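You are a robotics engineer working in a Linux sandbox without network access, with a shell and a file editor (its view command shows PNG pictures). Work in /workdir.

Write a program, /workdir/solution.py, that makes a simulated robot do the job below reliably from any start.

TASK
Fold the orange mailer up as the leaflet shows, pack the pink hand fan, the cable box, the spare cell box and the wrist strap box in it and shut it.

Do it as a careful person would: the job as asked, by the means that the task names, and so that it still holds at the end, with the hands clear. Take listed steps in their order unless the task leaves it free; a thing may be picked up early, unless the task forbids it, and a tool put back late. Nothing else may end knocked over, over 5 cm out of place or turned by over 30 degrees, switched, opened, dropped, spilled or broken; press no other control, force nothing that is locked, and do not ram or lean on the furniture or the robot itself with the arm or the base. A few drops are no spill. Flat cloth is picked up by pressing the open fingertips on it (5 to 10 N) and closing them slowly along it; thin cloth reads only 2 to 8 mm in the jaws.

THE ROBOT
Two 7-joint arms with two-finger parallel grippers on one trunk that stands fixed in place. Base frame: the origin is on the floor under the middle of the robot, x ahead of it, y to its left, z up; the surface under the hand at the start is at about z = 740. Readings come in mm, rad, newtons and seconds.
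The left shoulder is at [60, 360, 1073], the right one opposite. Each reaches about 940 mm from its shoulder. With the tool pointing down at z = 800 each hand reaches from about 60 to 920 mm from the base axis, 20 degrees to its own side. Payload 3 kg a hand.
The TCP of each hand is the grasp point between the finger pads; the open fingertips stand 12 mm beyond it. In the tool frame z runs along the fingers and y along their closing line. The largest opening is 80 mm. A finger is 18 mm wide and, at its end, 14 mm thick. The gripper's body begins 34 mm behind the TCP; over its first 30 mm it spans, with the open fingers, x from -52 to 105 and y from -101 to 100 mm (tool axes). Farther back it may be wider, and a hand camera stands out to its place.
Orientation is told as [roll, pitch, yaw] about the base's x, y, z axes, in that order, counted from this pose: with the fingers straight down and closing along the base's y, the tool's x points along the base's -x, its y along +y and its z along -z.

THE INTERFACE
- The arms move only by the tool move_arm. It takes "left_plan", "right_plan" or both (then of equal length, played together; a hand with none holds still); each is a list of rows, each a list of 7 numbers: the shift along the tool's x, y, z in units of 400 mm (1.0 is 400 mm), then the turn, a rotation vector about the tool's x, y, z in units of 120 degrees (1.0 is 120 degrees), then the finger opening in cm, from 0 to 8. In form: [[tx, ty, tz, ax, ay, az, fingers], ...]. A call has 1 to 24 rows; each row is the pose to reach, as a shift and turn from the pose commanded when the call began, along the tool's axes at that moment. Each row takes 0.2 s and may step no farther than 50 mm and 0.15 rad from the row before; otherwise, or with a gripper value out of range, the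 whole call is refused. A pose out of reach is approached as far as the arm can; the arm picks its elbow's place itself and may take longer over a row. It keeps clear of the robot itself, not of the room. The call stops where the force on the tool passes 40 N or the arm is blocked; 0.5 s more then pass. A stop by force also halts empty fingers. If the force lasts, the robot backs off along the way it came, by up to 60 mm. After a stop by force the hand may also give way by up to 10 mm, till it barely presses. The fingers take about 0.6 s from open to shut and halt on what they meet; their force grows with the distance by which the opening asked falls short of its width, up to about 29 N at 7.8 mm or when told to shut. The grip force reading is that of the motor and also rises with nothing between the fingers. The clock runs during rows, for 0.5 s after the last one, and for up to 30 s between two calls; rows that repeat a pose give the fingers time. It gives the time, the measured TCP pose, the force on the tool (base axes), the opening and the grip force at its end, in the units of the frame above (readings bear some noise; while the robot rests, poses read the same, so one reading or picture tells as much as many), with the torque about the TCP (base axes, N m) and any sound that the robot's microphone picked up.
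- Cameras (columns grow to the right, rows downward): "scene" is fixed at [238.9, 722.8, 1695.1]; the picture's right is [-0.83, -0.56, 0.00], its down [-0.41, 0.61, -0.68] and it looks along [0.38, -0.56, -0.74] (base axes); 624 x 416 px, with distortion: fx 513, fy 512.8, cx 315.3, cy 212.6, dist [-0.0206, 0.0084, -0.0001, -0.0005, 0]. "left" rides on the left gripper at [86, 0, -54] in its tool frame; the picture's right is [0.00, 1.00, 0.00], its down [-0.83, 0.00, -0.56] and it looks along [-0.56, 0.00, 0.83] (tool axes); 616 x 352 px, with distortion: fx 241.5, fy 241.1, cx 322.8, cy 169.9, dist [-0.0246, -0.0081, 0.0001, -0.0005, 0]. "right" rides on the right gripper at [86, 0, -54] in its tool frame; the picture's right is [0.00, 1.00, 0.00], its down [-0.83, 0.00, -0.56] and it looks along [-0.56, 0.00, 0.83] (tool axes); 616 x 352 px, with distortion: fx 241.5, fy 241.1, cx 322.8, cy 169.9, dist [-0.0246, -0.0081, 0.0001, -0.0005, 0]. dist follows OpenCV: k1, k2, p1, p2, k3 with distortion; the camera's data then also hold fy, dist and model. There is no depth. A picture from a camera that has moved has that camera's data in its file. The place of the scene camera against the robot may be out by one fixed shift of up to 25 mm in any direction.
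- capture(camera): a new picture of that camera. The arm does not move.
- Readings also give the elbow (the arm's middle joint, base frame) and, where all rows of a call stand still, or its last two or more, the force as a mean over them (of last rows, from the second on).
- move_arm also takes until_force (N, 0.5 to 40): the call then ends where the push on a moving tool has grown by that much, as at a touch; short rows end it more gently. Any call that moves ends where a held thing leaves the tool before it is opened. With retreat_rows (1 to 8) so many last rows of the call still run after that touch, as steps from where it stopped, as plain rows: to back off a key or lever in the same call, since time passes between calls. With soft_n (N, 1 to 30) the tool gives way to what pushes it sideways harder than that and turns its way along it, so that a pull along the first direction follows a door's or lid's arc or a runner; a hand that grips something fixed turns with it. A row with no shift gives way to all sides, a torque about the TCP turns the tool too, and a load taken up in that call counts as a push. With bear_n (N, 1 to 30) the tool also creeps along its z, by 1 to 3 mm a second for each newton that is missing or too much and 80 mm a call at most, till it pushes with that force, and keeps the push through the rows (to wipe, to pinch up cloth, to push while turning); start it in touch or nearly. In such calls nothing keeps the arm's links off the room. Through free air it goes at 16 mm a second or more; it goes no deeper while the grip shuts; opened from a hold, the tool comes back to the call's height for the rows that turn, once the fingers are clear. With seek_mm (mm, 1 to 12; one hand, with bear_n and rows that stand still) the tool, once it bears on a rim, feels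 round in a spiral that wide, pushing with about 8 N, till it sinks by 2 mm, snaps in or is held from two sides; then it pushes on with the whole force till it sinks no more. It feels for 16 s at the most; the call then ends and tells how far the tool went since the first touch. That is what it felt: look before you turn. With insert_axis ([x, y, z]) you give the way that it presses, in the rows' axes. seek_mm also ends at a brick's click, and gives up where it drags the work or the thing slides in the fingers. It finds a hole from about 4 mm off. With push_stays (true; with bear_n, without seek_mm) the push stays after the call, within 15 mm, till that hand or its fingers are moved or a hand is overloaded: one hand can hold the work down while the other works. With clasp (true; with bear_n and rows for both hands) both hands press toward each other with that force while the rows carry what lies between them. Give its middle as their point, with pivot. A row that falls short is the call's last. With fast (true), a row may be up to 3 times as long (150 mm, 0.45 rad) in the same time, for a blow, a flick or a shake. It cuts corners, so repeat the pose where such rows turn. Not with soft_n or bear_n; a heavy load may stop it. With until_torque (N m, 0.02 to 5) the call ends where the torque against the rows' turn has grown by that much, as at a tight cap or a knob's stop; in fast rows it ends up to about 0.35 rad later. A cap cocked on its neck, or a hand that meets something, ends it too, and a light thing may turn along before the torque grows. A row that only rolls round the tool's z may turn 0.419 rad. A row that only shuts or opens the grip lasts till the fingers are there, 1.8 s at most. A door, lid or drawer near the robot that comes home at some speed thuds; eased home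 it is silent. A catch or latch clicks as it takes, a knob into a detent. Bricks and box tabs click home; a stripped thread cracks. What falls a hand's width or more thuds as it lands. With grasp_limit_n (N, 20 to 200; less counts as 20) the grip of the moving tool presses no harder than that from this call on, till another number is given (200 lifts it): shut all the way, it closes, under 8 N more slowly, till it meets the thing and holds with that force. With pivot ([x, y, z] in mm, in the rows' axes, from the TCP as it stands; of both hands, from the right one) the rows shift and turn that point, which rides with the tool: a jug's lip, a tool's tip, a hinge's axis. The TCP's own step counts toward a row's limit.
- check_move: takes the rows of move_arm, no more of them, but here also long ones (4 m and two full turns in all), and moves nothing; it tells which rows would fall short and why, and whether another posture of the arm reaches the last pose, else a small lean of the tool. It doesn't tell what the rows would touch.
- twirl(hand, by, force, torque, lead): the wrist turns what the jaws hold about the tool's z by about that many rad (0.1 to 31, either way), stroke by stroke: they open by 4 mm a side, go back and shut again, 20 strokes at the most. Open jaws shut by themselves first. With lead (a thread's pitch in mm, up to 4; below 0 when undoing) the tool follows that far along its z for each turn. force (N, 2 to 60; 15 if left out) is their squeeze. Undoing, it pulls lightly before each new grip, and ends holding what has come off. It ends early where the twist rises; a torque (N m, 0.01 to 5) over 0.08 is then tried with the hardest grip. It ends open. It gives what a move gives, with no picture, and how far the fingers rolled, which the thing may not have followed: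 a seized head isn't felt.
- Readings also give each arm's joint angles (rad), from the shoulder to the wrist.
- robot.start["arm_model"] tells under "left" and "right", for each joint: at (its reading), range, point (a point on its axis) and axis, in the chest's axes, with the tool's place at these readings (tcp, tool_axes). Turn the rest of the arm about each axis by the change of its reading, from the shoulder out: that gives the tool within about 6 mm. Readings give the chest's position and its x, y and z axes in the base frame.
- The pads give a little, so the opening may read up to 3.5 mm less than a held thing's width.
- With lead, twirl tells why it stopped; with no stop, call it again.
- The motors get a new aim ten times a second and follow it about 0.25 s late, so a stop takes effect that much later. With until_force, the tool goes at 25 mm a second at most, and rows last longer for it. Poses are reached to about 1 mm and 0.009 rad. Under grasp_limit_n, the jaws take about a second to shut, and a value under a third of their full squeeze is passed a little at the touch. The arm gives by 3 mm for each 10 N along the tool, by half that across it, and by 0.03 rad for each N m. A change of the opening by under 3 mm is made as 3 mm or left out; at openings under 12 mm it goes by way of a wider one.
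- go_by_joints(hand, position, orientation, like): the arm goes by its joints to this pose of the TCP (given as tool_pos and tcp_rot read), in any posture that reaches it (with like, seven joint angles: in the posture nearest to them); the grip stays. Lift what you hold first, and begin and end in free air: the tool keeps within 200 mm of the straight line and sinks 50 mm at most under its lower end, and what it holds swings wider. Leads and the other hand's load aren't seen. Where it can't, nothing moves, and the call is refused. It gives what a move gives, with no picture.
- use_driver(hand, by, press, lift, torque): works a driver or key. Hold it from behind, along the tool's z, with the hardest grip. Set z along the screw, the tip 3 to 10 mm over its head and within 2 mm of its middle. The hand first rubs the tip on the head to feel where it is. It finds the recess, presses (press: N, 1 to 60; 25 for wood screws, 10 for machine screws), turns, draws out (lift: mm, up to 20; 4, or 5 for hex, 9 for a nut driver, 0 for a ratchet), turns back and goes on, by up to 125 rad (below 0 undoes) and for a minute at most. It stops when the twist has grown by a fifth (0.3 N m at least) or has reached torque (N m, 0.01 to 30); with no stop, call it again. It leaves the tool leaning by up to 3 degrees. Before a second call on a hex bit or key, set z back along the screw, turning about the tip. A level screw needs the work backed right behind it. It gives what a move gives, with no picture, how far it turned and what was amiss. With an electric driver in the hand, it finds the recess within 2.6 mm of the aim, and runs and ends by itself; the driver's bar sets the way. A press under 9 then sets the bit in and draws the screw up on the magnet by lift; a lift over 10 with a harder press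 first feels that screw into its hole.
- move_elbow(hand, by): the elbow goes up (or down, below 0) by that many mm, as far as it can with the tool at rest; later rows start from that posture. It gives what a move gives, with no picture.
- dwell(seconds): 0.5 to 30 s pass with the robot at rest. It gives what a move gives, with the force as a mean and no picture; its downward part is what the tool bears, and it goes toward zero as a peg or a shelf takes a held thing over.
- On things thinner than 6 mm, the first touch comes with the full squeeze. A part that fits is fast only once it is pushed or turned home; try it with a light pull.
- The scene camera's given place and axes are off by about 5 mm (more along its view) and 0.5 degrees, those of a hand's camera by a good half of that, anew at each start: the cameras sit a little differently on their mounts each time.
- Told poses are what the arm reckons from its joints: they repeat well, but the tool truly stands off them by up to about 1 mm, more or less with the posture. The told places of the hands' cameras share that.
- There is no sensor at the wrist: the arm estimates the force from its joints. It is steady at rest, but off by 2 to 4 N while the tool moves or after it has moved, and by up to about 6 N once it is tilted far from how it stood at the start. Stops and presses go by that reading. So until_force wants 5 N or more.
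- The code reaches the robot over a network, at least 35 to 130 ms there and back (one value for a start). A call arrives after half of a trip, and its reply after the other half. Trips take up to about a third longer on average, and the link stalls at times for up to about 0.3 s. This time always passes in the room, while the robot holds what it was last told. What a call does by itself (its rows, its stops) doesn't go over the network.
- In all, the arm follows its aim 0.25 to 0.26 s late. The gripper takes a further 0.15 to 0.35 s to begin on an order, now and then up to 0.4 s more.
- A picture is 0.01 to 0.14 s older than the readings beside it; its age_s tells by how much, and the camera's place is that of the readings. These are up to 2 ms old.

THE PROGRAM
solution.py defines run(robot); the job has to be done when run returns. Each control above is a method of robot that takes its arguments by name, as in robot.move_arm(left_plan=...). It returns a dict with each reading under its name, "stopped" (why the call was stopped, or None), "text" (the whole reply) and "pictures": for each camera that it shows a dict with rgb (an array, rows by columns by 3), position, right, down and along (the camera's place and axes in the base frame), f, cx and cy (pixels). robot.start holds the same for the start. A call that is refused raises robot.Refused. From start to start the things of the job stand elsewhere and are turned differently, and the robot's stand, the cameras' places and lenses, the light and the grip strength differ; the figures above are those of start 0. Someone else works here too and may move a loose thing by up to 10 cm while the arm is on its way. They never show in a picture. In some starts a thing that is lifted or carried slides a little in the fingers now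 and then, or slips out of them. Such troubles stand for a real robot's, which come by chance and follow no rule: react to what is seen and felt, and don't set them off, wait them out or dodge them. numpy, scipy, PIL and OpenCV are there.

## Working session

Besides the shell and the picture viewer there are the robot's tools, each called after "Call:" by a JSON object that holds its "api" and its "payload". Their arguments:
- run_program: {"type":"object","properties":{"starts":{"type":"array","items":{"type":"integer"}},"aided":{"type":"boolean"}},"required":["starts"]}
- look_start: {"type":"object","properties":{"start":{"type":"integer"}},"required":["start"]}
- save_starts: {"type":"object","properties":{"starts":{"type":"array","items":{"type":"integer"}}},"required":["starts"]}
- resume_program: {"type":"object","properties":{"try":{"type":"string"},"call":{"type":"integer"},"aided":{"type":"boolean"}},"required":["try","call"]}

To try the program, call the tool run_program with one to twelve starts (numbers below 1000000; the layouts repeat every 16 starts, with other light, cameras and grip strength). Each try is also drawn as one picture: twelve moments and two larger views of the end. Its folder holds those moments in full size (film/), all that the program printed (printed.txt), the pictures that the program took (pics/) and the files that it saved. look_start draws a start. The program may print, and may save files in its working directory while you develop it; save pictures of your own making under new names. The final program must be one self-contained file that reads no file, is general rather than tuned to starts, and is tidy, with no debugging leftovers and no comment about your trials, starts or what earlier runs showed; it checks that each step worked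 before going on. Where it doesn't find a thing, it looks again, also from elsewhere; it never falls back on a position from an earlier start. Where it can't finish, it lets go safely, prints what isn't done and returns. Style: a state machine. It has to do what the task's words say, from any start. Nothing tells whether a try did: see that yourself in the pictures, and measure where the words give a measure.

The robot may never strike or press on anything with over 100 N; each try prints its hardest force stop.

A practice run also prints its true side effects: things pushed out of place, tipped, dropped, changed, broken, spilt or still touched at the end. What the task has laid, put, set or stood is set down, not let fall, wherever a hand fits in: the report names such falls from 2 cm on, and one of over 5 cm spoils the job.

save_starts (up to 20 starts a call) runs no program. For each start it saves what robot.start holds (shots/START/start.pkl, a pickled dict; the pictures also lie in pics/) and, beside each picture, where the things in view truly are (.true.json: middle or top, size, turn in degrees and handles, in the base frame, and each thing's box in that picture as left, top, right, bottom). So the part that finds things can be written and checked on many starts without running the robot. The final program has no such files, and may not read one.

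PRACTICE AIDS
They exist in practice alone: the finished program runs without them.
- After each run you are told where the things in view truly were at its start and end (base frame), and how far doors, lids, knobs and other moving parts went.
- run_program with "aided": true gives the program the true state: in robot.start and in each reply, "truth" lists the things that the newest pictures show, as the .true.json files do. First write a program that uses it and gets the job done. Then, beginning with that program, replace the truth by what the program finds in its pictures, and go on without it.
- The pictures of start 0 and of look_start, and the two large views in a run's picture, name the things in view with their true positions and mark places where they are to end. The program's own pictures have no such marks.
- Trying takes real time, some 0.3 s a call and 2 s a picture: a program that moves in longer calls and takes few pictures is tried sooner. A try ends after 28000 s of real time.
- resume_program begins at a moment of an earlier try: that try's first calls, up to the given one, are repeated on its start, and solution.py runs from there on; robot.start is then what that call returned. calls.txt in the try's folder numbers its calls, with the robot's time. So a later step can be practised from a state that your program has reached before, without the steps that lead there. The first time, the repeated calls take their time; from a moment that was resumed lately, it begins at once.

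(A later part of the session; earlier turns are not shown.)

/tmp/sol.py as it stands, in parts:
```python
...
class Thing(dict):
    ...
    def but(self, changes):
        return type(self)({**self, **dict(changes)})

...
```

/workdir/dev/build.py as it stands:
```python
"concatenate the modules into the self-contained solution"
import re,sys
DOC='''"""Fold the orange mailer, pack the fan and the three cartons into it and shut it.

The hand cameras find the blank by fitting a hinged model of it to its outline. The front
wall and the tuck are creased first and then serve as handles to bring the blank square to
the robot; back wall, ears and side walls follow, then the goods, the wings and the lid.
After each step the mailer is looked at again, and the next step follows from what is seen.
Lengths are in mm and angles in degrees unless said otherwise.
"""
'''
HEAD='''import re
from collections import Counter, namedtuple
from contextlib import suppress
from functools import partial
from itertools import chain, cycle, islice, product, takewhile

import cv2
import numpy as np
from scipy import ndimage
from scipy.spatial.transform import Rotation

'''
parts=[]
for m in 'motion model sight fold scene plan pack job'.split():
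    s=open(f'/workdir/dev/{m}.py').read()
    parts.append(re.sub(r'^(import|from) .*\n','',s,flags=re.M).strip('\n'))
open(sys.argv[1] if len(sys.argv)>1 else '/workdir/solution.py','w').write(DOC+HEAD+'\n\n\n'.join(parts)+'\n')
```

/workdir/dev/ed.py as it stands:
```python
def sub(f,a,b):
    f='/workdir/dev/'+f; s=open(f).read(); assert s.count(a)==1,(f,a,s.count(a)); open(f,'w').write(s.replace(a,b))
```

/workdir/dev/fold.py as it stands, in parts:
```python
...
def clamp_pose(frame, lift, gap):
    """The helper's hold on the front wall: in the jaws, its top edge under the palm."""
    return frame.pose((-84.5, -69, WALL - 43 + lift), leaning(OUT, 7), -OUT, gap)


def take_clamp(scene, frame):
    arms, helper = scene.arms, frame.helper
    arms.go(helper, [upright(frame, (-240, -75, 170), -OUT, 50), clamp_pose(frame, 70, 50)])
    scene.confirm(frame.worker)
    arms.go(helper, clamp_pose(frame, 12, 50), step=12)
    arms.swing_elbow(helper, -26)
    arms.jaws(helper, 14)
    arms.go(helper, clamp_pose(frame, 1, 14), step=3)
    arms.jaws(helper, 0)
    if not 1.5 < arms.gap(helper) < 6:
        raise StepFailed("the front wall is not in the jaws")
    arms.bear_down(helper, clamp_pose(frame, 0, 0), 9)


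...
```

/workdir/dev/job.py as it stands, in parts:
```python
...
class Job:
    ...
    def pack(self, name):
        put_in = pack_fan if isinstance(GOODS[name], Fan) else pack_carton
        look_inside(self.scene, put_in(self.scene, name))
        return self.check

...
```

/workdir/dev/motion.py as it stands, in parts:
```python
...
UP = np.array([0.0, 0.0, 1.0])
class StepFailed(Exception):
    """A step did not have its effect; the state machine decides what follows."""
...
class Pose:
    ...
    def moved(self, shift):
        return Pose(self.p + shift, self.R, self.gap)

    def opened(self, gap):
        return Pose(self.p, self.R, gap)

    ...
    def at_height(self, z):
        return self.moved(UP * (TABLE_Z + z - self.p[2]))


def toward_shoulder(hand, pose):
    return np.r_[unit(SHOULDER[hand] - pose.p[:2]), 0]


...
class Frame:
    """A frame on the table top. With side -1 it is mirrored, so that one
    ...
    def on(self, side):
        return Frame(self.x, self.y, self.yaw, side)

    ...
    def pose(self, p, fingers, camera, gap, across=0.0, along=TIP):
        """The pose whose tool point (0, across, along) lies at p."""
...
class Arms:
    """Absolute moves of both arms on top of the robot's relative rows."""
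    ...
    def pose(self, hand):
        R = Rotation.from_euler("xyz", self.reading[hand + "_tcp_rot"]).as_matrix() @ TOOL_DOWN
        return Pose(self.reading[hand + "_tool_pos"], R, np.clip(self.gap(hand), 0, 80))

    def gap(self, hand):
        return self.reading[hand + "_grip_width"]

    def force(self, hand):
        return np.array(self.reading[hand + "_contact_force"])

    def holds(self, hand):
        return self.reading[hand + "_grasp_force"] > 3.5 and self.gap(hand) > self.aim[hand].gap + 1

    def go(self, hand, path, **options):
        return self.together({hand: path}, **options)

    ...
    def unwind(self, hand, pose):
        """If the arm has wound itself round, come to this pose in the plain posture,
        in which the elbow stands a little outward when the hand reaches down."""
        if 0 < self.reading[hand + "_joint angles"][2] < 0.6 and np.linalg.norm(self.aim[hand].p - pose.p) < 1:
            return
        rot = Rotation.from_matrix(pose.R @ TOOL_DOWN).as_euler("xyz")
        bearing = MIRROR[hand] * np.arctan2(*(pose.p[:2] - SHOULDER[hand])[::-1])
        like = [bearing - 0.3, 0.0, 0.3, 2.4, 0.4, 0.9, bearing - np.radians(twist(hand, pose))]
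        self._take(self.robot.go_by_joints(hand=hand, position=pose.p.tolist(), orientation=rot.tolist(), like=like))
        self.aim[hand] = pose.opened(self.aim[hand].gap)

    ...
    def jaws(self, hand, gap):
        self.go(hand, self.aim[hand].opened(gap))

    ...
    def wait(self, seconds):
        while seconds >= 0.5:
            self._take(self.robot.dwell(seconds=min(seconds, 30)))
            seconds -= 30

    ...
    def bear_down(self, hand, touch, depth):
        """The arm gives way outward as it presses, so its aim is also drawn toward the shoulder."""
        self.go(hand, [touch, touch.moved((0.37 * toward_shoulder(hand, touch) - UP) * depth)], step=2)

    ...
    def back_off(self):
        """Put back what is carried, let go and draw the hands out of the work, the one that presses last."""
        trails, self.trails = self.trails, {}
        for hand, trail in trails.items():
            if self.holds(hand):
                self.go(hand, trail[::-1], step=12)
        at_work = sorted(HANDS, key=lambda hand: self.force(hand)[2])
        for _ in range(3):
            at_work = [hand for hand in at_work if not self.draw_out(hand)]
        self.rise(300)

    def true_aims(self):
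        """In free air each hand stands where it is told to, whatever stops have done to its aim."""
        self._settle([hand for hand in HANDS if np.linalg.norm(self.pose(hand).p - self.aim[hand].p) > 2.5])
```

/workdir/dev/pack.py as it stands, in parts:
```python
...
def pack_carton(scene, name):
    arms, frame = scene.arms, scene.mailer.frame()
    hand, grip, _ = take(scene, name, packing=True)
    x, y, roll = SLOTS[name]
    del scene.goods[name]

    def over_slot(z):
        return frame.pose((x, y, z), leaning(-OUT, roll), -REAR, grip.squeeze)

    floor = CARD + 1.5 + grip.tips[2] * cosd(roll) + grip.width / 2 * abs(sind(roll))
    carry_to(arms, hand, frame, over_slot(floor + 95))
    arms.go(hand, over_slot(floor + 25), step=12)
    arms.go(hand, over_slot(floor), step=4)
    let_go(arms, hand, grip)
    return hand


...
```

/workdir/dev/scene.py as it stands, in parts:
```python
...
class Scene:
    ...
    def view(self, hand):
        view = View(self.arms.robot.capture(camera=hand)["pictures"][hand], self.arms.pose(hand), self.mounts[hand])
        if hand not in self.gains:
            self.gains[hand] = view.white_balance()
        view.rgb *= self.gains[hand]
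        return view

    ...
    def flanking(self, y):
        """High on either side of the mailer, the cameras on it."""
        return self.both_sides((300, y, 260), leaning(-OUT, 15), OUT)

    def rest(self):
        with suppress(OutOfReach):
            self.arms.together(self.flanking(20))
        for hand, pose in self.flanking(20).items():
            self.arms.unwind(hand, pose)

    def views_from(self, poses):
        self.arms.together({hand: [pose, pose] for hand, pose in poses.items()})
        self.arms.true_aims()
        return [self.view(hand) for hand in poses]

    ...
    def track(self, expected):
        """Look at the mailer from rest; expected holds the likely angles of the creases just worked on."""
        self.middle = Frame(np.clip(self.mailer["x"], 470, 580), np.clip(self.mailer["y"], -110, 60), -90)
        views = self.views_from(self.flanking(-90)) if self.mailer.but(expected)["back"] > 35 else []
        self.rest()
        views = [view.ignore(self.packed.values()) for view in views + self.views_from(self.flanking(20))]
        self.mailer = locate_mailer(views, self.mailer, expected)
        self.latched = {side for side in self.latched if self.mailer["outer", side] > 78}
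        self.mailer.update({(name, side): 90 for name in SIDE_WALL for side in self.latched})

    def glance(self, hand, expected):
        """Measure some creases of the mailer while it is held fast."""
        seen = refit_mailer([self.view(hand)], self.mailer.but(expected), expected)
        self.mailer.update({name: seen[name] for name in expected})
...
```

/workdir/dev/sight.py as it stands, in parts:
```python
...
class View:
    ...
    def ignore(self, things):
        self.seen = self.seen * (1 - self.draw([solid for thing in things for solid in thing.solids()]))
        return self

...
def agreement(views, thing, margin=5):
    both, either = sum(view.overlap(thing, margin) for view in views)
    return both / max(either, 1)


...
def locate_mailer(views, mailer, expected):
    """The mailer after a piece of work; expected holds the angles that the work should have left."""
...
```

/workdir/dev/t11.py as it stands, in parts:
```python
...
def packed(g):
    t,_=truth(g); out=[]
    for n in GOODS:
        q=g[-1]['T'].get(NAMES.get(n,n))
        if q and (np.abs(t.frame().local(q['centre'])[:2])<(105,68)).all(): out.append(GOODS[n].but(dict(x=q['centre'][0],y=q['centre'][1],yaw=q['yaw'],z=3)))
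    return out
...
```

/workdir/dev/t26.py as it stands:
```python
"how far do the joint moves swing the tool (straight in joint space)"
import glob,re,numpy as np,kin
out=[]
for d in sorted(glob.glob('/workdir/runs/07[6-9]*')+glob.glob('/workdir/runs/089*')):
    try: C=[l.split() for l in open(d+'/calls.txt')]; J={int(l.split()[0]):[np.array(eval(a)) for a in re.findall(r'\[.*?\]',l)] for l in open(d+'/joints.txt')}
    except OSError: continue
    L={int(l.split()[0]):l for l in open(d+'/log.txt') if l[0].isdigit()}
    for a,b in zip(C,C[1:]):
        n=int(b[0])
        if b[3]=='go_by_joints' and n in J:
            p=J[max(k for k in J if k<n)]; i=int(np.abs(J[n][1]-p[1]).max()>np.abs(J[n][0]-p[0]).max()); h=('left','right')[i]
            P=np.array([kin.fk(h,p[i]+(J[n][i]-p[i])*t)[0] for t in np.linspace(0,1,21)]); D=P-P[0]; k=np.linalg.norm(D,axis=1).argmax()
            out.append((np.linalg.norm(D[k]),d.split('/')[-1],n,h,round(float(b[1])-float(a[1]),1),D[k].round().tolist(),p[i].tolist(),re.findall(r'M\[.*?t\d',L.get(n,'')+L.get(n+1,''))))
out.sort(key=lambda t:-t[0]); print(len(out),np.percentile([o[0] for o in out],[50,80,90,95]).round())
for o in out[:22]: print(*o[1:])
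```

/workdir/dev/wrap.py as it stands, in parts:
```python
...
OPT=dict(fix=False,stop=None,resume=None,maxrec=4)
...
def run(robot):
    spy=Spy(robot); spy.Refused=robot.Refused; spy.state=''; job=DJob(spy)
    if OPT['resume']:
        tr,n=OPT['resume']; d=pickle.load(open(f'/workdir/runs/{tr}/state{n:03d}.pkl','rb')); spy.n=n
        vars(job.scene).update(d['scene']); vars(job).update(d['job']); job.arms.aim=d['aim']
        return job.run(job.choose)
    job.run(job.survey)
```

Call:
{"api": "resume_program", "payload": {"try": "088_start8008", "call": 366, "aided": true}}

```text
start 8008: the program ran to its end; ended at 673 s after 3 calls; force stops 0; side effects: none; picture: runs/092_start8008/film.png
truly, at the start (base frame, mm): orange mailer middle [449.0, -10.0, 741.0], turned -107.0 degrees; pink hand fan middle [357.0, 358.0, 765.0], turned 38.0 degrees; orange mailer inside top [453.0, -12.0, 743.0], turned -107.0 degrees; cable box middle [349.0, -369.0, 750.0], turned -157.0 degrees; spare cell box middle [522.0, -360.0, 752.0], turned 44.0 degrees; wrist strap box middle [585.0, -467.0, 749.0], turned 107.0 degrees; orange mailer left outer wall middle [492.0, 134.0, 741.0], turned to 0.0 degrees (shut 90.0, open 0.0); orange mailer left back ear middle [590.0, 95.0, 741.0], turned to 0.0 degrees (shut 90.0, open 0.0); orange mailer back wall middle [551.0, -41.0, 741.0], turned to -0.0 degrees (shut 90.0, open 0.0); orange mailer left wall top middle [504.0, 173.0, 741.0], turned to 0.0 degrees (shut 90.0, open 0.0); orange mailer left front ear middle [389.0, 155.0, 741.0], turned to -0.0 degrees (shut 90.0, open 0.0); orange mailer front wall middle [347.0, 20.0, 741.0], turned to 0.0 degrees (shut 90.0, open 0.0); orange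 mailer left inner wall middle [516.0, 212.0, 741.0], turned to 0.0 degrees (shut 90.0, open 0.0); orange mailer left lid wing middle [690.0, 53.0, 741.0], turned to 0.0 degrees (shut 90.0, open 0.0); orange mailer lid middle [651.0, -71.0, 741.0], turned to -0.0 degrees (shut 90.0, open 0.0); orange mailer right outer wall middle [405.0, -155.0, 741.0], turned to -0.0 degrees (shut 90.0, open 0.0)
truly, at the end (base frame, mm): orange mailer middle [489.0, -39.0, 741.0], turned -90.0 degrees; pink hand fan middle [516.0, -32.0, 768.0], turned -91.0 degrees; orange mailer inside top [493.0, -39.0, 743.0], turned -90.0 degrees; cable box middle [349.0, -369.0, 750.0], turned -157.0 degrees; spare cell box middle [634.0, -376.0, 752.0], turned 94.0 degrees; wrist strap box middle [585.0, -467.0, 749.0], turned 107.0 degrees; orange mailer right lid wing middle [559.0, -170.0, 885.0], turned to 0.0 degrees (shut 90.0, open 0.0); orange mailer left lid wing middle [561.0, 91.0, 885.0], turned to 0.2 degrees (shut 90.0, open 0.0); orange mailer right wall top middle [489.0, -149.0, 817.0], turned to 80.6 degrees (shut 90.0, open 0.0); orange mailer left wall top middle [490.0, 71.0, 816.0], turned to 90.9 degrees (shut 90.0, open 0.0); orange mailer right outer wall middle [489.0, -152.0, 779.0], turned to 89.7 degrees (shut 90.0, open 0.0); orange mailer left outer wall middle [490.0, 75.0, 779.0], turned to 89.6 degrees (shut 90.0, open 0.0); orange mailer right inner wall middle [489.0, -145.0, 781.0], turned to 98.8 degrees (shut 90.0, open 0.0); orange mailer left inner wall middle [490.0, 67.0, 779.0], turned to 88.6 degrees (shut 90.0, open 0.0); orange mailer tuck flap middle [559.0, -39.0, 985.0], turned to 3.0 degrees (shut 90.0, open 0.0); orange mailer lid middle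 [560.0, -39.0, 884.0], turned to 0.2 degrees (shut 90.0, open 0.0)
truly, parts that move: orange mailer left outer wall turns from 90 (shut) to 0 (open) degrees: 0 at the start, 0 to 90.3 on the way, 89.6 at the end; orange mailer left back ear turns from 90 (shut) to 0 (open) degrees: 0 at the start, -22 to 141.5 on the way, 89.6 at the end; orange mailer back wall turns from 90 (shut) to 0 (open) degrees: -0 at the start, -0 to 145.5 on the way, 89.3 at the end; orange mailer left wall top turns from 90 (shut) to 0 (open) degrees: 0 at the start, 0 to 99.5 on the way, 90.9 at the end; orange mailer left front ear turns from 90 (shut) to 0 (open) degrees: -0 at the start, -23.4 to 146.1 on the way, 89.6 at the end; orange mailer front wall turns from 90 (shut) to 0 (open) degrees: 0 at the start, 0 to 145 on the way, 89.9 at the end; orange mailer left inner wall turns from 90 (shut) to 0 (open) degrees: 0 at the start, 0 to 109.9 on the way, 88.6 at the end; orange mailer left lid wing turns from 90 (shut) to 0 (open) degrees: 0 at the start, 0 to 0.2 on the way, 0.2 at the end
before [ 510. -340. 1012.] [-1.754, 0.96, 1.822, 2.426, -0.756, 1.117, -0.997] [([489.0, -39.0, 741.0], -90.0)] ['clock: 668.5']
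after [ 510. -340. 1013.] [-0.072, -0.206, 0.035, 2.468, 0.34, 0.918, -1.822] [([489.0, -39.0, 741.0], -90.0)] ['clock: 672.9']
```

```bash
cd /workdir && cp dev/old/solution_087.py solution.py
```

```text
(no output)
```

```bash
cd /workdir && cat > dev/probe_state.py <<'E'
def run(robot):
    r=robot.start; c=robot.capture(camera='left')
    print(r['right_joint angles'],[(t['centre'],t['yaw']) for t in c['truth'] if t['name']=='orange mailer'],[l[:200] for l in r['text'].split('\n') if not l.startswith(('left','right','chest'))])
E
cp dev/probe_state.py solution.py
```

```text
(no output)
```

Call:
{"api": "resume_program", "payload": {"try": "088_start8008", "call": 367, "aided": true}}

```text
start 8008: the program ran to its end; ended at 673 s after 1 calls; force stops 0; side effects: none; picture: runs/093_start8008/film.png
truly, at the start (base frame, mm): orange mailer middle [449.0, -10.0, 741.0], turned -107.0 degrees; pink hand fan middle [357.0, 358.0, 765.0], turned 38.0 degrees; orange mailer inside top [453.0, -12.0, 743.0], turned -107.0 degrees; cable box middle [349.0, -369.0, 750.0], turned -157.0 degrees; spare cell box middle [522.0, -360.0, 752.0], turned 44.0 degrees; wrist strap box middle [585.0, -467.0, 749.0], turned 107.0 degrees; orange mailer left outer wall middle [492.0, 134.0, 741.0], turned to 0.0 degrees (shut 90.0, open 0.0); orange mailer left back ear middle [590.0, 95.0, 741.0], turned to 0.0 degrees (shut 90.0, open 0.0); orange mailer back wall middle [551.0, -41.0, 741.0], turned to -0.0 degrees (shut 90.0, open 0.0); orange mailer left wall top middle [504.0, 173.0, 741.0], turned to 0.0 degrees (shut 90.0, open 0.0); orange mailer left front ear middle [389.0, 155.0, 741.0], turned to -0.0 degrees (shut 90.0,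 open 0.0); orange mailer front wall middle [347.0, 20.0, 741.0], turned to 0.0 degrees (shut 90.0, open 0.0); orange mailer left inner wall middle [516.0, 212.0, 741.0], turned to 0.0 degrees (shut 90.0, open 0.0); orange mailer left lid wing middle [690.0, 53.0, 741.0], turned to 0.0 degrees (shut 90.0, open 0.0); orange mailer lid middle [651.0, -71.0, 741.0], turned to -0.0 degrees (shut 90.0, open 0.0); orange mailer right outer wall middle [405.0, -155.0, 741.0], turned to -0.0 degrees (shut 90.0, open 0.0)
truly, at the end (base frame, mm): orange mailer middle [479.0, -12.0, 741.0], turned -92.0 degrees; pink hand fan middle [503.0, -3.0, 768.0], turned -93.0 degrees; orange mailer inside top [483.0, -12.0, 743.0], turned -92.0 degrees; cable box middle [349.0, -369.0, 750.0], turned -157.0 degrees; spare cell box middle [634.0, -376.0, 752.0], turned 94.0 degrees; wrist strap box middle [585.0, -467.0, 749.0], turned 107.0 degrees; orange mailer left lid wing middle [549.0, 117.0, 885.0], turned to 0.2 degrees (shut 90.0, open 0.0); orange mailer right lid wing middle [540.0, -144.0, 885.0], turned to 0.0 degrees (shut 90.0, open 0.0); orange mailer left wall top middle [483.0, 98.0, 816.0], turned to 90.8 degrees (shut 90.0, open 0.0); orange mailer tuck flap middle [538.0, -14.0, 985.0], turned to 5.3 degrees (shut 90.0, open 0.0); orange mailer left outer wall middle [483.0, 102.0, 779.0], turned to 89.6 degrees (shut 90.0, open 0.0); orange mailer left inner wall middle [483.0, 95.0, 779.0], turned to 88.6 degrees (shut 90.0, open 0.0); orange mailer right wall top middle [476.0, -122.0, 817.0], turned to 80.5 degrees (shut 90.0, open 0.0); orange mailer lid middle [545.0, -14.0, 884.0], turned to 1.4 degrees (shut 90.0, open 0.0); orange mailer right outer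 wall middle [476.0, -125.0, 779.0], turned to 89.7 degrees (shut 90.0, open 0.0); orange mailer right inner wall middle [476.0, -118.0, 781.0], turned to 98.9 degrees (shut 90.0, open 0.0)
truly, parts that move: orange mailer left outer wall turns from 90 (shut) to 0 (open) degrees: 0 at the start, 0 to 89.6 on the way, 89.6 at the end; orange mailer left back ear turns from 90 (shut) to 0 (open) degrees: 0 at the start, 0 to 0 on the way, 0 at the end; orange mailer back wall turns from 90 (shut) to 0 (open) degrees: -0 at the start, -0 to -0 on the way, -0 at the end; orange mailer left wall top turns from 90 (shut) to 0 (open) degrees: 0 at the start, 0 to 90.9 on the way, 90.8 at the end; orange mailer left front ear turns from 90 (shut) to 0 (open) degrees: -0 at the start, -0 to -0 on the way, -0 at the end; orange mailer front wall turns from 90 (shut) to 0 (open) degrees: 0 at the start, 0 to 0 on the way, 0 at the end; orange mailer left inner wall turns from 90 (shut) to 0 (open) degrees: 0 at the start, 0 to 88.6 on the way, 88.6 at the end; orange mailer left lid wing turns from 90 (shut) to 0 (open) degrees: 0 at the start, 0 to 0.2 on the way, 0.2 at the end
[-0.08, -0.208, 0.044, 2.471, 0.344, 0.916, -1.826] [([479.0, -12.0, 741.0], -92.0)] ['clock: 673.0']
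```

```bash
cd /workdir && cp dev/old/solution_087.py solution.py
```

```text
(no output)
```

```bash
cd /workdir
python - <<'P'
for r in ('088_start16012','087_start201'):
    L=[l.split() for l in open(f'runs/{r}/calls.txt')]; T=[0]+[float(l[1]) for l in L]
    for i,l in enumerate(L):
        if l[3]=='move_elbow' and L[i-2][3]=='capture': print(r,' '.join(f"{L[k][0]}{L[k][3][0] if L[k][3]!='move_elbow' else 'E'}{T[k+1]-T[k]:.1f}" for k in range(i,i+12)))
P
```

```text
088_start16012 148E1.4 149m1.1 150m1.4 151m1.1 152m1.8 153m3.1 154m5.7 155m1.5 156d8.6 157m2.9 158m3.0 159m4.7
088_start16012 180E1.7 181m1.1 182m1.4 183m1.1 184m2.0 185m1.4 186m1.7 187m0.8 188m1.7 189m2.4 190m1.8 191g3.8
088_start16012 202E1.6 203m1.1 204m1.4 205m1.2 206m1.7 207m3.2 208m4.9 209m0.8 210d8.5 211m3.0 212m3.1 213m4.8
088_start16012 234E1.6 235m1.1 236m1.4 237m1.1 238m1.8 239m1.8 240m0.9 241m2.2 242m1.7 243m2.3 244m3.5 245d2.6
088_start16012 288E1.6 289m1.2 290m1.3 291m1.2 292m2.1 293m1.1 294m1.8 295m0.7 296m1.8 297m2.3 298m1.8 299g4.1
088_start16012 311E1.6 312m1.1 313m1.4 314m0.9 315m1.8 316m1.7 317m1.0 318m2.2 319m1.5 320m1.0 321m0.7 322m2.2
087_start201 187E1.6 188m1.4 189m1.4 190m1.2 191m1.8 192m3.3 193m5.0 194m0.8 195d8.6 196m3.0 197m3.1 198m4.8
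087_start201 219E1.9 220m1.4 221m1.4 222m1.2 223m1.8 224m3.2 225m5.1 226m0.8 227d8.6 228m3.2 229m3.0 230m4.8
087_start201 251E1.6 252m1.3 253m1.4 254m1.2 255m1.8 256m1.8 257m1.1 258m2.2 259m1.8 260m2.2 261m3.6 262d2.6
087_start201 305E1.8 306m1.3 307m1.4 308m1.2 309m2.0 310m0.9 311m1.8 312m1.2 313m1.8 314m2.4 315m1.9 316g4.5
087_start201 328E1.8 329m1.2 330m1.5 331m1.2 332m2.0 333m0.8 334m1.8 335m1.7 336m1.8 337m2.4 338m1.8 339g4.2
087_start201 352E1.8 353m1.4 354m1.4 355m1.2 356m1.9 357m1.8 358m1.0 359m2.2 360m1.9 361m2.2 362m3.6 363d2.6
```

```bash
cd /workdir && cat > dev/probe_clamp.py <<'E'
import sys
sys.path.insert(0,'/workdir/dev')
from motion import *
def run(robot):
    arms=Arms(robot); h='right'; P=arms.pose(h).opened(14); arms.aim[h]=P
    print('start force',arms.force(h))
    rng=np.random.default_rng(0); out={k:[] for k in 'ABC'}
    for i in range(24):
        k='ABC'[i%3]; Q=P.moved(rng.uniform(-.3,.3,3)*(i>2)); end=Q.moved((0.37*toward_shoulder(h,Q)-UP)*9-UP)
        try:
            if k=='A': arms.jaws(h,0); arms.bear_down(h,Q.moved(-UP).opened(0),9)
            if k=='B': arms.bear_down(h,Q.moved(-UP),3); arms.jaws(h,0); arms.go(h,end.opened(0),step=2)
            if k=='C': arms.bear_down(h,Q.moved(-UP).opened(5),9); arms.jaws(h,0)
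            arms.wait(1)
            out[k].append(f"{arms.force(h)[2]:.0f}@{arms.pose(h).p[2]-P.p[2]:.1f}")
        except StepFailed as e: out[k].append('STOP'+'/'.join(re.findall(r'\d+',str(e))))
        with suppress(StepFailed): arms.jaws(h,14)
        arms.go(h,P,step=3); arms.true_aims(); arms.go(h,P,step=3)
    for k in out: print(k,*out[k])
E
cp dev/probe_clamp.py solution.py
```

```text
(no output)
```

Call:
{"api": "resume_program", "payload": {"try": "088_start16012", "call": 182, "aided": true}}

```text
start 16012: the program ran to its end; ended at 547 s after 151 calls; force stops 1, the hardest at 51 N; side effects: sample box front is still touched; picture: runs/094_start16012/film.png
truly, at the start (base frame, mm): orange mailer middle [598.0, 13.0, 741.0], turned -32.0 degrees; pink hand fan middle [634.0, 424.0, 765.0], turned 5.0 degrees; orange mailer inside top [600.0, 17.0, 743.0], turned -32.0 degrees; cable box middle [476.0, -212.0, 750.0], turned 137.0 degrees; spare cell box middle [567.0, -235.0, 752.0], turned 168.0 degrees; wrist strap box middle [692.0, -299.0, 749.0], turned -134.0 degrees; orange mailer right front ear middle [663.0, -150.0, 741.0], turned to -0.0 degrees (shut 90.0, open 0.0); orange mailer left back ear middle [533.0, 177.0, 741.0], turned to 0.0 degrees (shut 90.0, open 0.0); orange mailer left outer wall middle [469.0, 93.0, 741.0], turned to -0.0 degrees (shut 90.0, open 0.0); orange mailer left wall top middle [434.0, 114.0, 741.0], turned to 0.0 degrees (shut 90.0, open 0.0); orange mailer left inner wall middle [400.0, 135.0, 741.0], turned to 0.0 degrees (shut 90.0, open 0.0); orange mailer left lid wing middle [598.0, 263.0, 741.0], turned to 0.0 degrees (shut 90.0, open 0.0); orange mailer back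 wall middle [654.0, 104.0, 741.0], turned to -0.0 degrees (shut 90.0, open 0.0); orange mailer right wall top middle [761.0, -88.0, 741.0], turned to 0.0 degrees (shut 90.0, open 0.0); orange mailer front wall middle [542.0, -77.0, 741.0], turned to 0.0 degrees (shut 90.0, open 0.0); orange mailer right outer wall middle [726.0, -66.0, 741.0], turned to 0.0 degrees (shut 90.0, open 0.0)
truly, at the end (base frame, mm): orange mailer middle [496.0, -10.0, 742.0], turned -89.0 degrees; pink hand fan middle [634.0, 424.0, 765.0], turned 5.0 degrees; orange mailer inside top [500.0, -10.0, 743.0], turned -89.0 degrees; cable box middle [668.0, -435.0, 750.0], turned -172.0 degrees; spare cell box middle [599.0, -379.0, 752.0], turned -167.0 degrees; wrist strap box middle [692.0, -299.0, 749.0], turned -134.0 degrees; orange mailer right front ear middle [457.0, -122.0, 780.0], turned to 87.3 degrees (shut 90.0, open 0.0); orange mailer front wall middle [424.0, -11.0, 779.0], turned to 85.7 degrees (shut 90.0, open 0.0); orange mailer right outer wall middle [498.0, -161.0, 742.0], turned to 0.0 degrees (shut 90.0, open 0.0); orange mailer right back ear middle [547.0, -123.0, 785.0], turned to 82.9 degrees (shut 90.0, open 0.0); orange mailer right wall top middle [499.0, -202.0, 742.0], turned to 0.0 degrees (shut 90.0, open 0.0); orange mailer back wall middle [576.0, -9.0, 778.0], turned to 73.5 degrees (shut 90.0, open 0.0); orange mailer right inner wall middle [499.0, -242.0, 742.0], turned to -0.0 degrees (shut 90.0, open 0.0); orange mailer right lid wing middle [608.0, -139.0, 879.0], turned to 0.2 degrees (shut 90.0, open 0.0); orange mailer lid middle [606.0, -8.0, 878.0], turned to -0.5 degrees (shut 90.0, open 0.0); orange mailer left front ear middle [419.0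, 130.0, 777.0], turned to -7.3 degrees (shut 90.0, open 0.0)
truly, parts that move: orange mailer right front ear turns from 90 (shut) to 0 (open) degrees: -0 at the start, -18.8 to 148.6 on the way, 87.3 at the end; orange mailer left back ear turns from 90 (shut) to 0 (open) degrees: 0 at the start, -23 to 0 on the way, -9.8 at the end; orange mailer left outer wall turns from 90 (shut) to 0 (open) degrees: -0 at the start, -0.1 to 0.1 on the way, 0 at the end; orange mailer left wall top turns from 90 (shut) to 0 (open) degrees: 0 at the start, -0.1 to 0.2 on the way, -0.1 at the end; orange mailer left inner wall turns from 90 (shut) to 0 (open) degrees: 0 at the start, 0 to 0.1 on the way, 0.1 at the end; orange mailer left lid wing turns from 90 (shut) to 0 (open) degrees: 0 at the start, 0 to 0 on the way, 0 at the end; orange mailer back wall turns from 90 (shut) to 0 (open) degrees: -0 at the start, -0 to 145.9 on the way, 73.5 at the end; orange mailer right wall top turns from 90 (shut) to 0 (open) degrees: 0 at the start, -0.1 to 0 on the way, 0 at the end
start force [0.7 0.1 0.2]
A STOP6/51 22@-2.2 22@-2.2 22@-2.2 23@-1.2 23@-1.2 21@-1.6 23@-1.3
B 19@-2.7 17@-2.9 18@-2.8 20@-2.7 22@-2.7 18@-2.8 20@-2.8 22@-2.6
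C 18@-2.9 19@-3.2 20@-3.2 21@-3.1 24@-3.1 22@-3.2 22@-3.0 20@-2.9
```

```bash
cd /workdir && cp dev/old/solution_087.py solution.py
```

```text
(no output)
```

```bash
cd /workdir && python - <<'P'
s=open('dev/probe_clamp.py').read()
s=s.replace("range(24)","range(1)").replace("'ABC'[i%3]","'B'")
s=s.replace("    print('start force',arms.force(h))","    T=lambda:print([(t['name'][14:],t.get('now',t['centre'])) for t in robot.capture(camera='left')['truth'] if t['name'] in('orange mailer','orange mailer back wall','orange mailer front wall')]); T()")
s+="    T()\n"
open('solution.py','w').write(s)
P
```

```text
(no output)
```

Call:
{"api": "resume_program", "payload": {"try": "088_start16012", "call": 182, "aided": true}}

```text
start 16012: the program ran to its end; ended at 354 s after 9 calls; force stops 0; side effects: none; picture: runs/095_start16012/film.png
truly, at the start (base frame, mm): orange mailer middle [598.0, 13.0, 741.0], turned -32.0 degrees; pink hand fan middle [634.0, 424.0, 765.0], turned 5.0 degrees; orange mailer inside top [600.0, 17.0, 743.0], turned -32.0 degrees; cable box middle [476.0, -212.0, 750.0], turned 137.0 degrees; spare cell box middle [567.0, -235.0, 752.0], turned 168.0 degrees; wrist strap box middle [692.0, -299.0, 749.0], turned -134.0 degrees; orange mailer right front ear middle [663.0, -150.0, 741.0], turned to -0.0 degrees (shut 90.0, open 0.0); orange mailer left back ear middle [533.0, 177.0, 741.0], turned to 0.0 degrees (shut 90.0, open 0.0); orange mailer left outer wall middle [469.0, 93.0, 741.0], turned to -0.0 degrees (shut 90.0, open 0.0); orange mailer left wall top middle [434.0, 114.0, 741.0], turned to 0.0 degrees (shut 90.0, open 0.0); orange mailer left inner wall middle [400.0, 135.0, 741.0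], turned to 0.0 degrees (shut 90.0, open 0.0); orange mailer left lid wing middle [598.0, 263.0, 741.0], turned to 0.0 degrees (shut 90.0, open 0.0); orange mailer back wall middle [654.0, 104.0, 741.0], turned to -0.0 degrees (shut 90.0, open 0.0); orange mailer right wall top middle [761.0, -88.0, 741.0], turned to 0.0 degrees (shut 90.0, open 0.0); orange mailer front wall middle [542.0, -77.0, 741.0], turned to 0.0 degrees (shut 90.0, open 0.0); orange mailer right outer wall middle [726.0, -66.0, 741.0], turned to 0.0 degrees (shut 90.0, open 0.0)
truly, at the end (base frame, mm): orange mailer middle [498.0, 1.0, 741.0], turned -89.0 degrees; pink hand fan middle [634.0, 424.0, 765.0], turned 5.0 degrees; orange mailer inside top [502.0, 1.0, 743.0], turned -89.0 degrees; cable box middle [668.0, -435.0, 750.0], turned -172.0 degrees; spare cell box middle [599.0, -379.0, 752.0], turned -167.0 degrees; orange mailer right front ear middle [459.0, -111.0, 780.0], turned to 87.6 degrees (shut 90.0, open 0.0); orange mailer front wall middle [426.0, 0.0, 779.0], turned to 85.2 degrees (shut 90.0, open 0.0); orange mailer right outer wall middle [500.0, -150.0, 742.0], turned to 0.2 degrees (shut 90.0, open 0.0); orange mailer right back ear middle [545.0, -112.0, 783.0], turned to 83.3 degrees (shut 90.0, open 0.0); orange mailer right wall top middle [500.0, -191.0, 742.0], turned to -0.1 degrees (shut 90.0, open 0.0); orange mailer back wall middle [575.0, 2.0, 778.0], turned to 78.2 degrees (shut 90.0, open 0.0); orange mailer right inner wall middle [501.0, -231.0, 742.0], turned to -0.1 degrees (shut 90.0, open 0.0); orange mailer right lid wing middle [597.0, -129.0, 882.0], turned to 0.2 degrees (shut 90.0, open 0.0); orange mailer lid middle [596.0, 2.0, 881.0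], turned to 0.8 degrees (shut 90.0, open 0.0); orange mailer left front ear middle [421.0, 141.0, 777.0], turned to -7.4 degrees (shut 90.0, open 0.0); orange mailer left lid wing middle [594.0, 132.0, 882.0], turned to 0.0 degrees (shut 90.0, open 0.0)
truly, parts that move: orange mailer right front ear turns from 90 (shut) to 0 (open) degrees: -0 at the start, -0 to 87.6 on the way, 87.6 at the end; orange mailer left back ear turns from 90 (shut) to 0 (open) degrees: 0 at the start, 0 to 0 on the way, 0 at the end; orange mailer left outer wall turns from 90 (shut) to 0 (open) degrees: -0 at the start, -0 to -0 on the way, -0 at the end; orange mailer left wall top turns from 90 (shut) to 0 (open) degrees: 0 at the start, 0 to 0 on the way, 0 at the end; orange mailer left inner wall turns from 90 (shut) to 0 (open) degrees: 0 at the start, 0 to 0 on the way, 0 at the end; orange mailer left lid wing turns from 90 (shut) to 0 (open) degrees: 0 at the start, 0 to 0 on the way, 0 at the end; orange mailer back wall turns from 90 (shut) to 0 (open) degrees: -0 at the start, -0 to 78.3 on the way, 78.2 at the end; orange mailer right wall top turns from 90 (shut) to 0 (open) degrees: 0 at the start, -0.1 to 0 on the way, -0.1 at the end
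[('', [499.0, 1.0, 741.0]), ('front wall', 85.6), ('back wall', 78.3)]
A
B 18@-2.8
C
[('', [498.0, 1.0, 741.0]), ('front wall', 85.2), ('back wall', 78.2)]
```

Call:
{"api": "resume_program", "payload": {"try": "088_start16012", "call": 290, "aided": true}}

```text
start 16012: the program ran to its end; ended at 549 s after 9 calls; force stops 1, the hardest at 51 N; side effects: none; picture: runs/096_start16012/film.png
truly, at the start (base frame, mm): orange mailer middle [598.0, 13.0, 741.0], turned -32.0 degrees; pink hand fan middle [634.0, 424.0, 765.0], turned 5.0 degrees; orange mailer inside top [600.0, 17.0, 743.0], turned -32.0 degrees; cable box middle [476.0, -212.0, 750.0], turned 137.0 degrees; spare cell box middle [567.0, -235.0, 752.0], turned 168.0 degrees; wrist strap box middle [692.0, -299.0, 749.0], turned -134.0 degrees; orange mailer right front ear middle [663.0, -150.0, 741.0], turned to -0.0 degrees (shut 90.0, open 0.0); orange mailer left back ear middle [533.0, 177.0, 741.0], turned to 0.0 degrees (shut 90.0, open 0.0); orange mailer left outer wall middle [469.0, 93.0, 741.0], turned to -0.0 degrees (shut 90.0, open 0.0); orange mailer left wall top middle [434.0, 114.0, 741.0], turned to 0.0 degrees (shut 90.0, open 0.0); orange mailer left inner wall middle [400.0, 135.0, 741.0], turned to 0.0 degrees (shut 90.0, open 0.0); orange mailer left lid wing middle [598.0, 263.0, 741.0], turned to 0.0 degrees (shut 90.0, open 0.0); orange mailer back wall middle [654.0, 104.0, 741.0], turned to -0.0 degrees (shut 90.0, open 0.0); orange mailer right wall top middle [761.0, -88.0, 741.0], turned to 0.0 degrees (shut 90.0, open 0.0); orange mailer front wall middle [542.0, -77.0, 741.0], turned to 0.0 degrees (shut 90.0, open 0.0); orange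 mailer right outer wall middle [726.0, -66.0, 741.0], turned to 0.0 degrees (shut 90.0, open 0.0)
truly, at the end (base frame, mm): orange mailer middle [498.0, 1.0, 741.0], turned -89.0 degrees; pink hand fan middle [634.0, 424.0, 765.0], turned 5.0 degrees; orange mailer inside top [502.0, 1.0, 743.0], turned -89.0 degrees; cable box middle [668.0, -435.0, 750.0], turned -172.0 degrees; spare cell box middle [599.0, -379.0, 752.0], turned -167.0 degrees; wrist strap box middle [692.0, -299.0, 749.0], turned -134.0 degrees; orange mailer right inner wall middle [499.0, -106.0, 780.0], turned to 90.3 degrees (shut 90.0, open 0.0); orange mailer right outer wall middle [499.0, -113.0, 779.0], turned to 89.6 degrees (shut 90.0, open 0.0); orange mailer right wall top middle [499.0, -109.0, 817.0], turned to 89.1 degrees (shut 90.0, open 0.0); orange mailer front wall middle [428.0, 0.0, 779.0], turned to 89.5 degrees (shut 90.0, open 0.0); orange mailer right back ear middle [538.0, -109.0, 779.0], turned to 89.6 degrees (shut 90.0, open 0.0); orange mailer back wall middle [568.0, 2.0, 779.0], turned to 87.9 degrees (shut 90.0, open 0.0); orange mailer right lid wing middle [573.0, -129.0, 885.0], turned to 0.2 degrees (shut 90.0, open 0.0); orange mailer lid middle [572.0, 2.0, 884.0], turned to 0.2 degrees (shut 90.0, open 0.0); orange mailer left front ear middle [458.0, 113.0, 778.0], turned to 85.4 degrees (shut 90.0, open 0.0); orange mailer left lid wing middle [570.0, 132.0, 885.0], turned to 0.0 degrees (shut 90.0, open 0.0)
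truly, parts that move: orange mailer right front ear turns from 90 (shut) to 0 (open) degrees: -0 at the start, -0 to 89.9 on the way, 89.6 at the end; orange mailer left back ear turns from 90 (shut) to 0 (open) degrees: 0 at the start, -9.8 to 141 on the way, 82.7 at the end; orange mailer left outer wall turns from 90 (shut) to 0 (open) degrees: -0 at the start, -0 to 0.2 on the way, 0.2 at the end; orange mailer left wall top turns from 90 (shut) to 0 (open) degrees: 0 at the start, -0.1 to 0 on the way, -0 at the end; orange mailer left inner wall turns from 90 (shut) to 0 (open) degrees: 0 at the start, 0 to 0.1 on the way, 0.1 at the end; orange mailer left lid wing turns from 90 (shut) to 0 (open) degrees: 0 at the start, 0 to 0 on the way, 0 at the end; orange mailer back wall turns from 90 (shut) to 0 (open) degrees: -0 at the start, -0 to 87.9 on the way, 87.9 at the end; orange mailer right wall top turns from 90 (shut) to 0 (open) degrees: 0 at the start, -0.1 to 89.1 on the way, 89.1 at the end
[('', [499.0, 1.0, 741.0]), ('front wall', 88.8), ('back wall', 87.8)]
A
B 18@-2.9
C
[('', [498.0, 1.0, 741.0]), ('front wall', 89.5), ('back wall', 87.9)]
```

Call:
{"api": "resume_program", "payload": {"try": "087_start201", "call": 307, "aided": true}}

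```text
start 201: the program ran to its end; ended at 592 s after 9 calls; force stops 4, the hardest at 40 N; side effects: none; picture: runs/097_start201/film.png
truly, at the start (base frame, mm): orange mailer middle [528.0, -112.0, 741.0], turned 47.0 degrees; pink hand fan middle [613.0, 361.0, 765.0], turned 32.0 degrees; orange mailer inside top [526.0, -110.0, 743.0], turned 47.0 degrees; cable box middle [598.0, -365.0, 750.0], turned 81.0 degrees; spare cell box middle [684.0, -410.0, 752.0], turned 109.0 degrees; wrist strap box middle [705.0, -336.0, 749.0], turned -9.0 degrees; orange mailer left front ear middle [509.0, -288.0, 741.0], turned to -0.0 degrees (shut 90.0, open 0.0); orange mailer left wall top middle [398.0, -253.0, 741.0], turned to 0.0 degrees (shut 90.0, open 0.0); orange mailer right back ear middle [548.0, 63.0, 741.0], turned to 0.0 degrees (shut 90.0, open 0.0); orange mailer left outer wall middle [426.0, -223.0, 741.0], turned to 0.0 degrees (shut 90.0, open 0.0); orange mailer left inner wall middle [370.0, -282.0, 741.0], turned to 0.0 degrees (shut 90.0, open 0.0); orange mailer front wall middle [606.0, -185.0, 741.0], turned to 0.0 degrees (shut 90.0, open 0.0); orange mailer right lid wing middle [462.0, 128.0, 741.0], turned to 0.0 degrees (shut 90.0, open 0.0); orange mailer right wall top middle [659.0, 28.0, 741.0], turned to 0.0 degrees (shut 90.0, open 0.0); orange mailer right outer wall middle [631.0, -2.0, 741.0], turned to -0.0 degrees (shut 90.0, open 0.0); orange mailer right inner wall middle [687.0, 58.0, 741.0], turned to 0.0 degrees (shut 90.0, open 0.0)
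truly, at the end (base frame, mm): orange mailer middle [482.0, -50.0, 741.0], turned -92.0 degrees; pink hand fan middle [613.0, 361.0, 765.0], turned 32.0 degrees; orange mailer inside top [486.0, -50.0, 743.0], turned -92.0 degrees; cable box middle [598.0, -365.0, 750.0], turned 81.0 degrees; spare cell box middle [684.0, -410.0, 752.0], turned 109.0 degrees; wrist strap box middle [705.0, -336.0, 749.0], turned -9.0 degrees; orange mailer right inner wall middle [479.0, -156.0, 780.0], turned to 90.2 degrees (shut 90.0, open 0.0); orange mailer right outer wall middle [479.0, -163.0, 779.0], turned to 89.6 degrees (shut 90.0, open 0.0); orange mailer right wall top middle [479.0, -160.0, 817.0], turned to 89.3 degrees (shut 90.0, open 0.0); orange mailer front wall middle [413.0, -48.0, 779.0], turned to 89.6 degrees (shut 90.0, open 0.0); orange mailer right back ear middle [518.0, -161.0, 779.0], turned to 89.6 degrees (shut 90.0, open 0.0); orange mailer back wall middle [553.0, -52.0, 779.0], turned to 88.0 degrees (shut 90.0, open 0.0); orange mailer right lid wing middle [552.0, -182.0, 885.0], turned to 0.4 degrees (shut 90.0, open 0.0); orange mailer lid middle [556.0, -52.0, 884.0], turned to 0.2 degrees (shut 90.0, open 0.0); orange mailer left front ear middle [448.0, 63.0, 778.0], turned to 86.1 degrees (shut 90.0, open 0.0); orange mailer left back ear middle [525.0, 63.0, 779.0], turned to 83.1 degrees (shut 90.0, open 0.0)
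truly, parts that move: orange mailer left front ear turns from 90 (shut) to 0 (open) degrees: -0 at the start, -22.3 to 146.5 on the way, 86.1 at the end; orange mailer left wall top turns from 90 (shut) to 0 (open) degrees: 0 at the start, 0 to 0.7 on the way, 0.1 at the end; orange mailer right back ear turns from 90 (shut) to 0 (open) degrees: 0 at the start, -20.7 to 142.4 on the way, 89.6 at the end; orange mailer left outer wall turns from 90 (shut) to 0 (open) degrees: 0 at the start, -0.1 to 0.3 on the way, 0.2 at the end; orange mailer left inner wall turns from 90 (shut) to 0 (open) degrees: 0 at the start, 0 to 0 on the way, 0 at the end; orange mailer front wall turns from 90 (shut) to 0 (open) degrees: 0 at the start, 0 to 144.7 on the way, 89.6 at the end; orange mailer right lid wing turns from 90 (shut) to 0 (open) degrees: 0 at the start, 0 to 0.4 on the way, 0.4 at the end; orange mailer right wall top turns from 90 (shut) to 0 (open) degrees: 0 at the start, 0 to 90.3 on the way, 89.3 at the end
[('', [482.0, -49.0, 741.0]), ('front wall', 89.1), ('back wall', 87.9)]
A
B 22@-2.6
C
[('', [482.0, -50.0, 741.0]), ('front wall', 89.6), ('back wall', 88.0)]
```

```bash
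cd /workdir && cp solution.py dev/probe_clampB.py && cp dev/old/solution_087.py solution.py
```

```text
(no output)
```

```bash
cd /workdir && cd dev && cat >> t26.py <<'E'
print('winding -> largest swing')
for lo,hi in ((0,.3),(.3,.5),(.5,.7),(.7,1),(1,1.3),(1.3,4)):
    s=[o[0] for o in out if lo<=abs(o[6][2]-.3)<hi]; print(lo,hi,len(s),np.round(np.percentile(s,[50,100])) if s else '')
E
python t26.py | tail -7
python - <<'P'
import glob,re,numpy as np
F=[]
for d in sorted(glob.glob('/workdir/runs/07[2-9]*')+glob.glob('/workdir/runs/089*')):
    try: L=open(d+'/log.txt').read().split('\n')
    except OSError: continue
    st=''
    for l in L:
        if l.startswith('## '): st=l
        m=re.match(r'\d+ +[lr](\[.*?\])F(\[.*?\])',l)
        if m and 'pack(' in st and 'box' in st:
            p,f=eval(m.group(1)),eval(m.group(2))
            if abs(p[0])<100 and abs(p[1])<60 and p[2]<60: F.append((round(float(np.linalg.norm(f))),d[-12:],st[3:28],p))
F.sort(reverse=True); print(len(F),F[:6])
P
```

```text
winding -> largest swing
0 0.3 25 [4. 6.]
0.3 0.5 139 [ 4. 12.]
0.5 0.7 114 [ 4. 22.]
0.7 1 115 [ 5. 11.]
1 1.3 22 [ 12. 101.]
1.3 4 135 [122. 224.]
480 [(9, '/076_start86', '395 pack(cable box) t=685', [-11.8, -23.0, 29.7]), (7, '9_start16012', '454 pack(wrist strap box)', [42.2, -28.2, 29.4]), (5, '/076_start87', '411 pack(wrist strap box)', [42.7, -28.3, 28.4]), (5, '/076_start80', '401 pack(wrist strap box)', [43.6, -28.6, 52.3]), (5, '/072_start66', '354 pack(spare cell box) ', [-61.7, -20.4, 28.6]), (4, '89_start8008', '569 pack(cable box) t=936', [-11.6, -23.7, 26.7])]
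```

```bash
cd /workdir/dev && for f in motion scene fold pack; do cmp $f.py old/m087/$f.py; done; python - <<'P'
from ed import sub
sub('motion.py','''        """If the arm has wound itself round, come to this pose in the plain posture,
        in which the elbow stands a little outward when the hand reaches down."""
        if 0 < self.reading[hand + "_joint angles"][2] < 0.6 and np.linalg.norm(self.aim[hand].p - pose.p) < 1:
            return
        rot =''','''        """If the arm has wound itself round, come to this pose in the plain posture. A long way
        by the joints swings the hand wide, so it is made high above all that is on the table."""
        if self._winding(hand) > 1:
            with suppress(OutOfReach, self.robot.Refused):
                self.go(hand, self.aim[hand].at_height(390))
                self._go_by_joints(hand, pose.at_height(390))
                self.go(hand, pose)
        if self._winding(hand) >= 0.3 or np.linalg.norm(self.aim[hand].p - pose.p) >= 1:
            self._go_by_joints(hand, pose)

    def _winding(self, hand):
        """How far the upper arm has turned from the plain posture, in which the elbow stands a little outward."""
        return abs(self.reading[hand + "_joint angles"][2] - 0.3)

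    def _go_by_joints(self, hand, pose):
        rot =''')
sub('motion.py','''            if self.holds(hand):
                self.go(hand, trail[::-1], step=12)
''','''            if self.holds(hand):             # after a stop the robot may have gone part of the way back by itself
                nearest = np.argmin([np.linalg.norm(pose.p - self.aim[hand].p) for pose in trail[::-1]])
                self.go(hand, trail[::-1][nearest:], step=12)
''')
sub('fold.py','''    arms.go(helper, clamp_pose(frame, 1, 14), step=3)
    arms.jaws(helper, 0)
    if not 1.5 < arms.gap(helper) < 6:
        raise StepFailed("the front wall is not in the jaws")
    arms.bear_down(helper, clamp_pose(frame, 0, 0), 9)
''','''    arms.bear_down(helper, clamp_pose(frame, 0, 14), 3)      # the palm is to bear the press, not the pads
    arms.jaws(helper, 0)
    if not 1.5 < arms.gap(helper) < 6:
        raise StepFailed("the front wall is not in the jaws")
    arms.bear_down(helper, arms.aim[helper], 6.5)
''')
sub('pack.py','''    arms.go(hand, over_slot(floor), step=4)
    let_go''','''    try:
        arms.go(hand, over_slot(floor), step=4, until_force=14)
    except StepFailed:                       # a carton that has slid in the jaws touches down a little early
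        if not arms.holds(hand) or arms.pose(hand).p[2] > over_slot(floor + 12).p[2]:
            raise
    let_go''')
sub('scene.py','''        """Look at the mailer from rest; expected holds the likely angles of the creases just worked on."""
        self.middle = Frame(np.clip(self.mailer["x"], 470, 580), np.clip(self.mailer["y"], -110, 60), -90)
        views = self.views_from(self.flanking(-90)) if self.mailer.but(expected)["back"] > 35 else []
        self.rest()
        views = [view.ignore(self.packed.values()) for view in views + self.views_from(self.flanking(20))]
        self.mailer = locate_mailer(views, self.mailer, expected)
''','''        """Look at the mailer from rest; expected holds the likely angles of the creases just worked on.
        Pictures that don't add up, as when it moved between them, are taken once more."""
        self.middle = Frame(np.clip(self.mailer["x"], 470, 580), np.clip(self.mailer["y"], -110, 60), -90)
        for _ in range(2):
            views = self.views_from(self.flanking(-90)) if self.mailer.but(expected)["back"] > 35 else []
            self.rest()
            views = [view.ignore(self.packed.values()) for view in views + self.views_from(self.flanking(20))]
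            seen = locate_mailer(views, self.mailer, expected)
            if agreement(views, seen, 30) > 0.89:
                break
        self.mailer = seen
''')
P
for f in motion scene fold pack; do diff $f.py old/m087/$f.py | grep -c '^[<>]'; done
```

```text
24
15
4
6
```

```bash
cd /workdir/dev && python - <<'P'
from ed import sub
sub('motion.py','with suppress(OutOfReach, self.robot.Refused):','with suppress(StepFailed, self.robot.Refused):')
sub('motion.py','''                nearest = np.argmin([np.linalg.norm(pose.p - self.aim[hand].p) for pose in trail[::-1]])
                self.go(hand, trail[::-1][nearest:], step=12)
''','''                way = trail[::-1]
                self.go(hand, way[np.argmin([np.linalg.norm(pose.p - self.aim[hand].p) for pose in way]):], step=12)
''')
sub('fold.py','arms.bear_down(helper, arms.aim[helper], 6.5)','arms.bear_down(helper, arms.aim[helper], np.clip((25 - arms.force(helper)[2]) / 3, 3, 8))')
sub('wrap.py',"job.arms.aim=d['aim']\n","job.arms.aim=d['aim']\n        job.scene.mailer=job.scene.mailer.moved(OPT.get('shift',(0,0)))\n")
P
cd .. && python dev/build.py /tmp/s098.py && python -m pyflakes /tmp/s098.py; python -c "
import importlib.util as u; s=u.spec_from_file_location('s','/tmp/s098.py'); s.loader.exec_module(u.module_from_spec(s)); print('ok')"; ls runs/089_start8008/state*.pkl | tr '\n' ' ' | sed 's/runs.089_start8008.//g'; dev/use "resume=('089_start8008',519),shift=(12,-27),stop='pack(cable',maxrec=5"
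```

```text
ok
state015.pkl state036.pkl state048.pkl state066.pkl state079.pkl state097.pkl state125.pkl state157.pkl state189.pkl state254.pkl state312.pkl state334.pkl state363.pkl state379.pkl state404.pkl state429.pkl state450.pkl state473.pkl state498.pkl state519.pkl state548.pkl state569.pkl state598.pkl state621.pkl state646.pkl state674.pkl state691.pkl state708.pkl state744.pkl 
python3.13: No module named pyflakes
```

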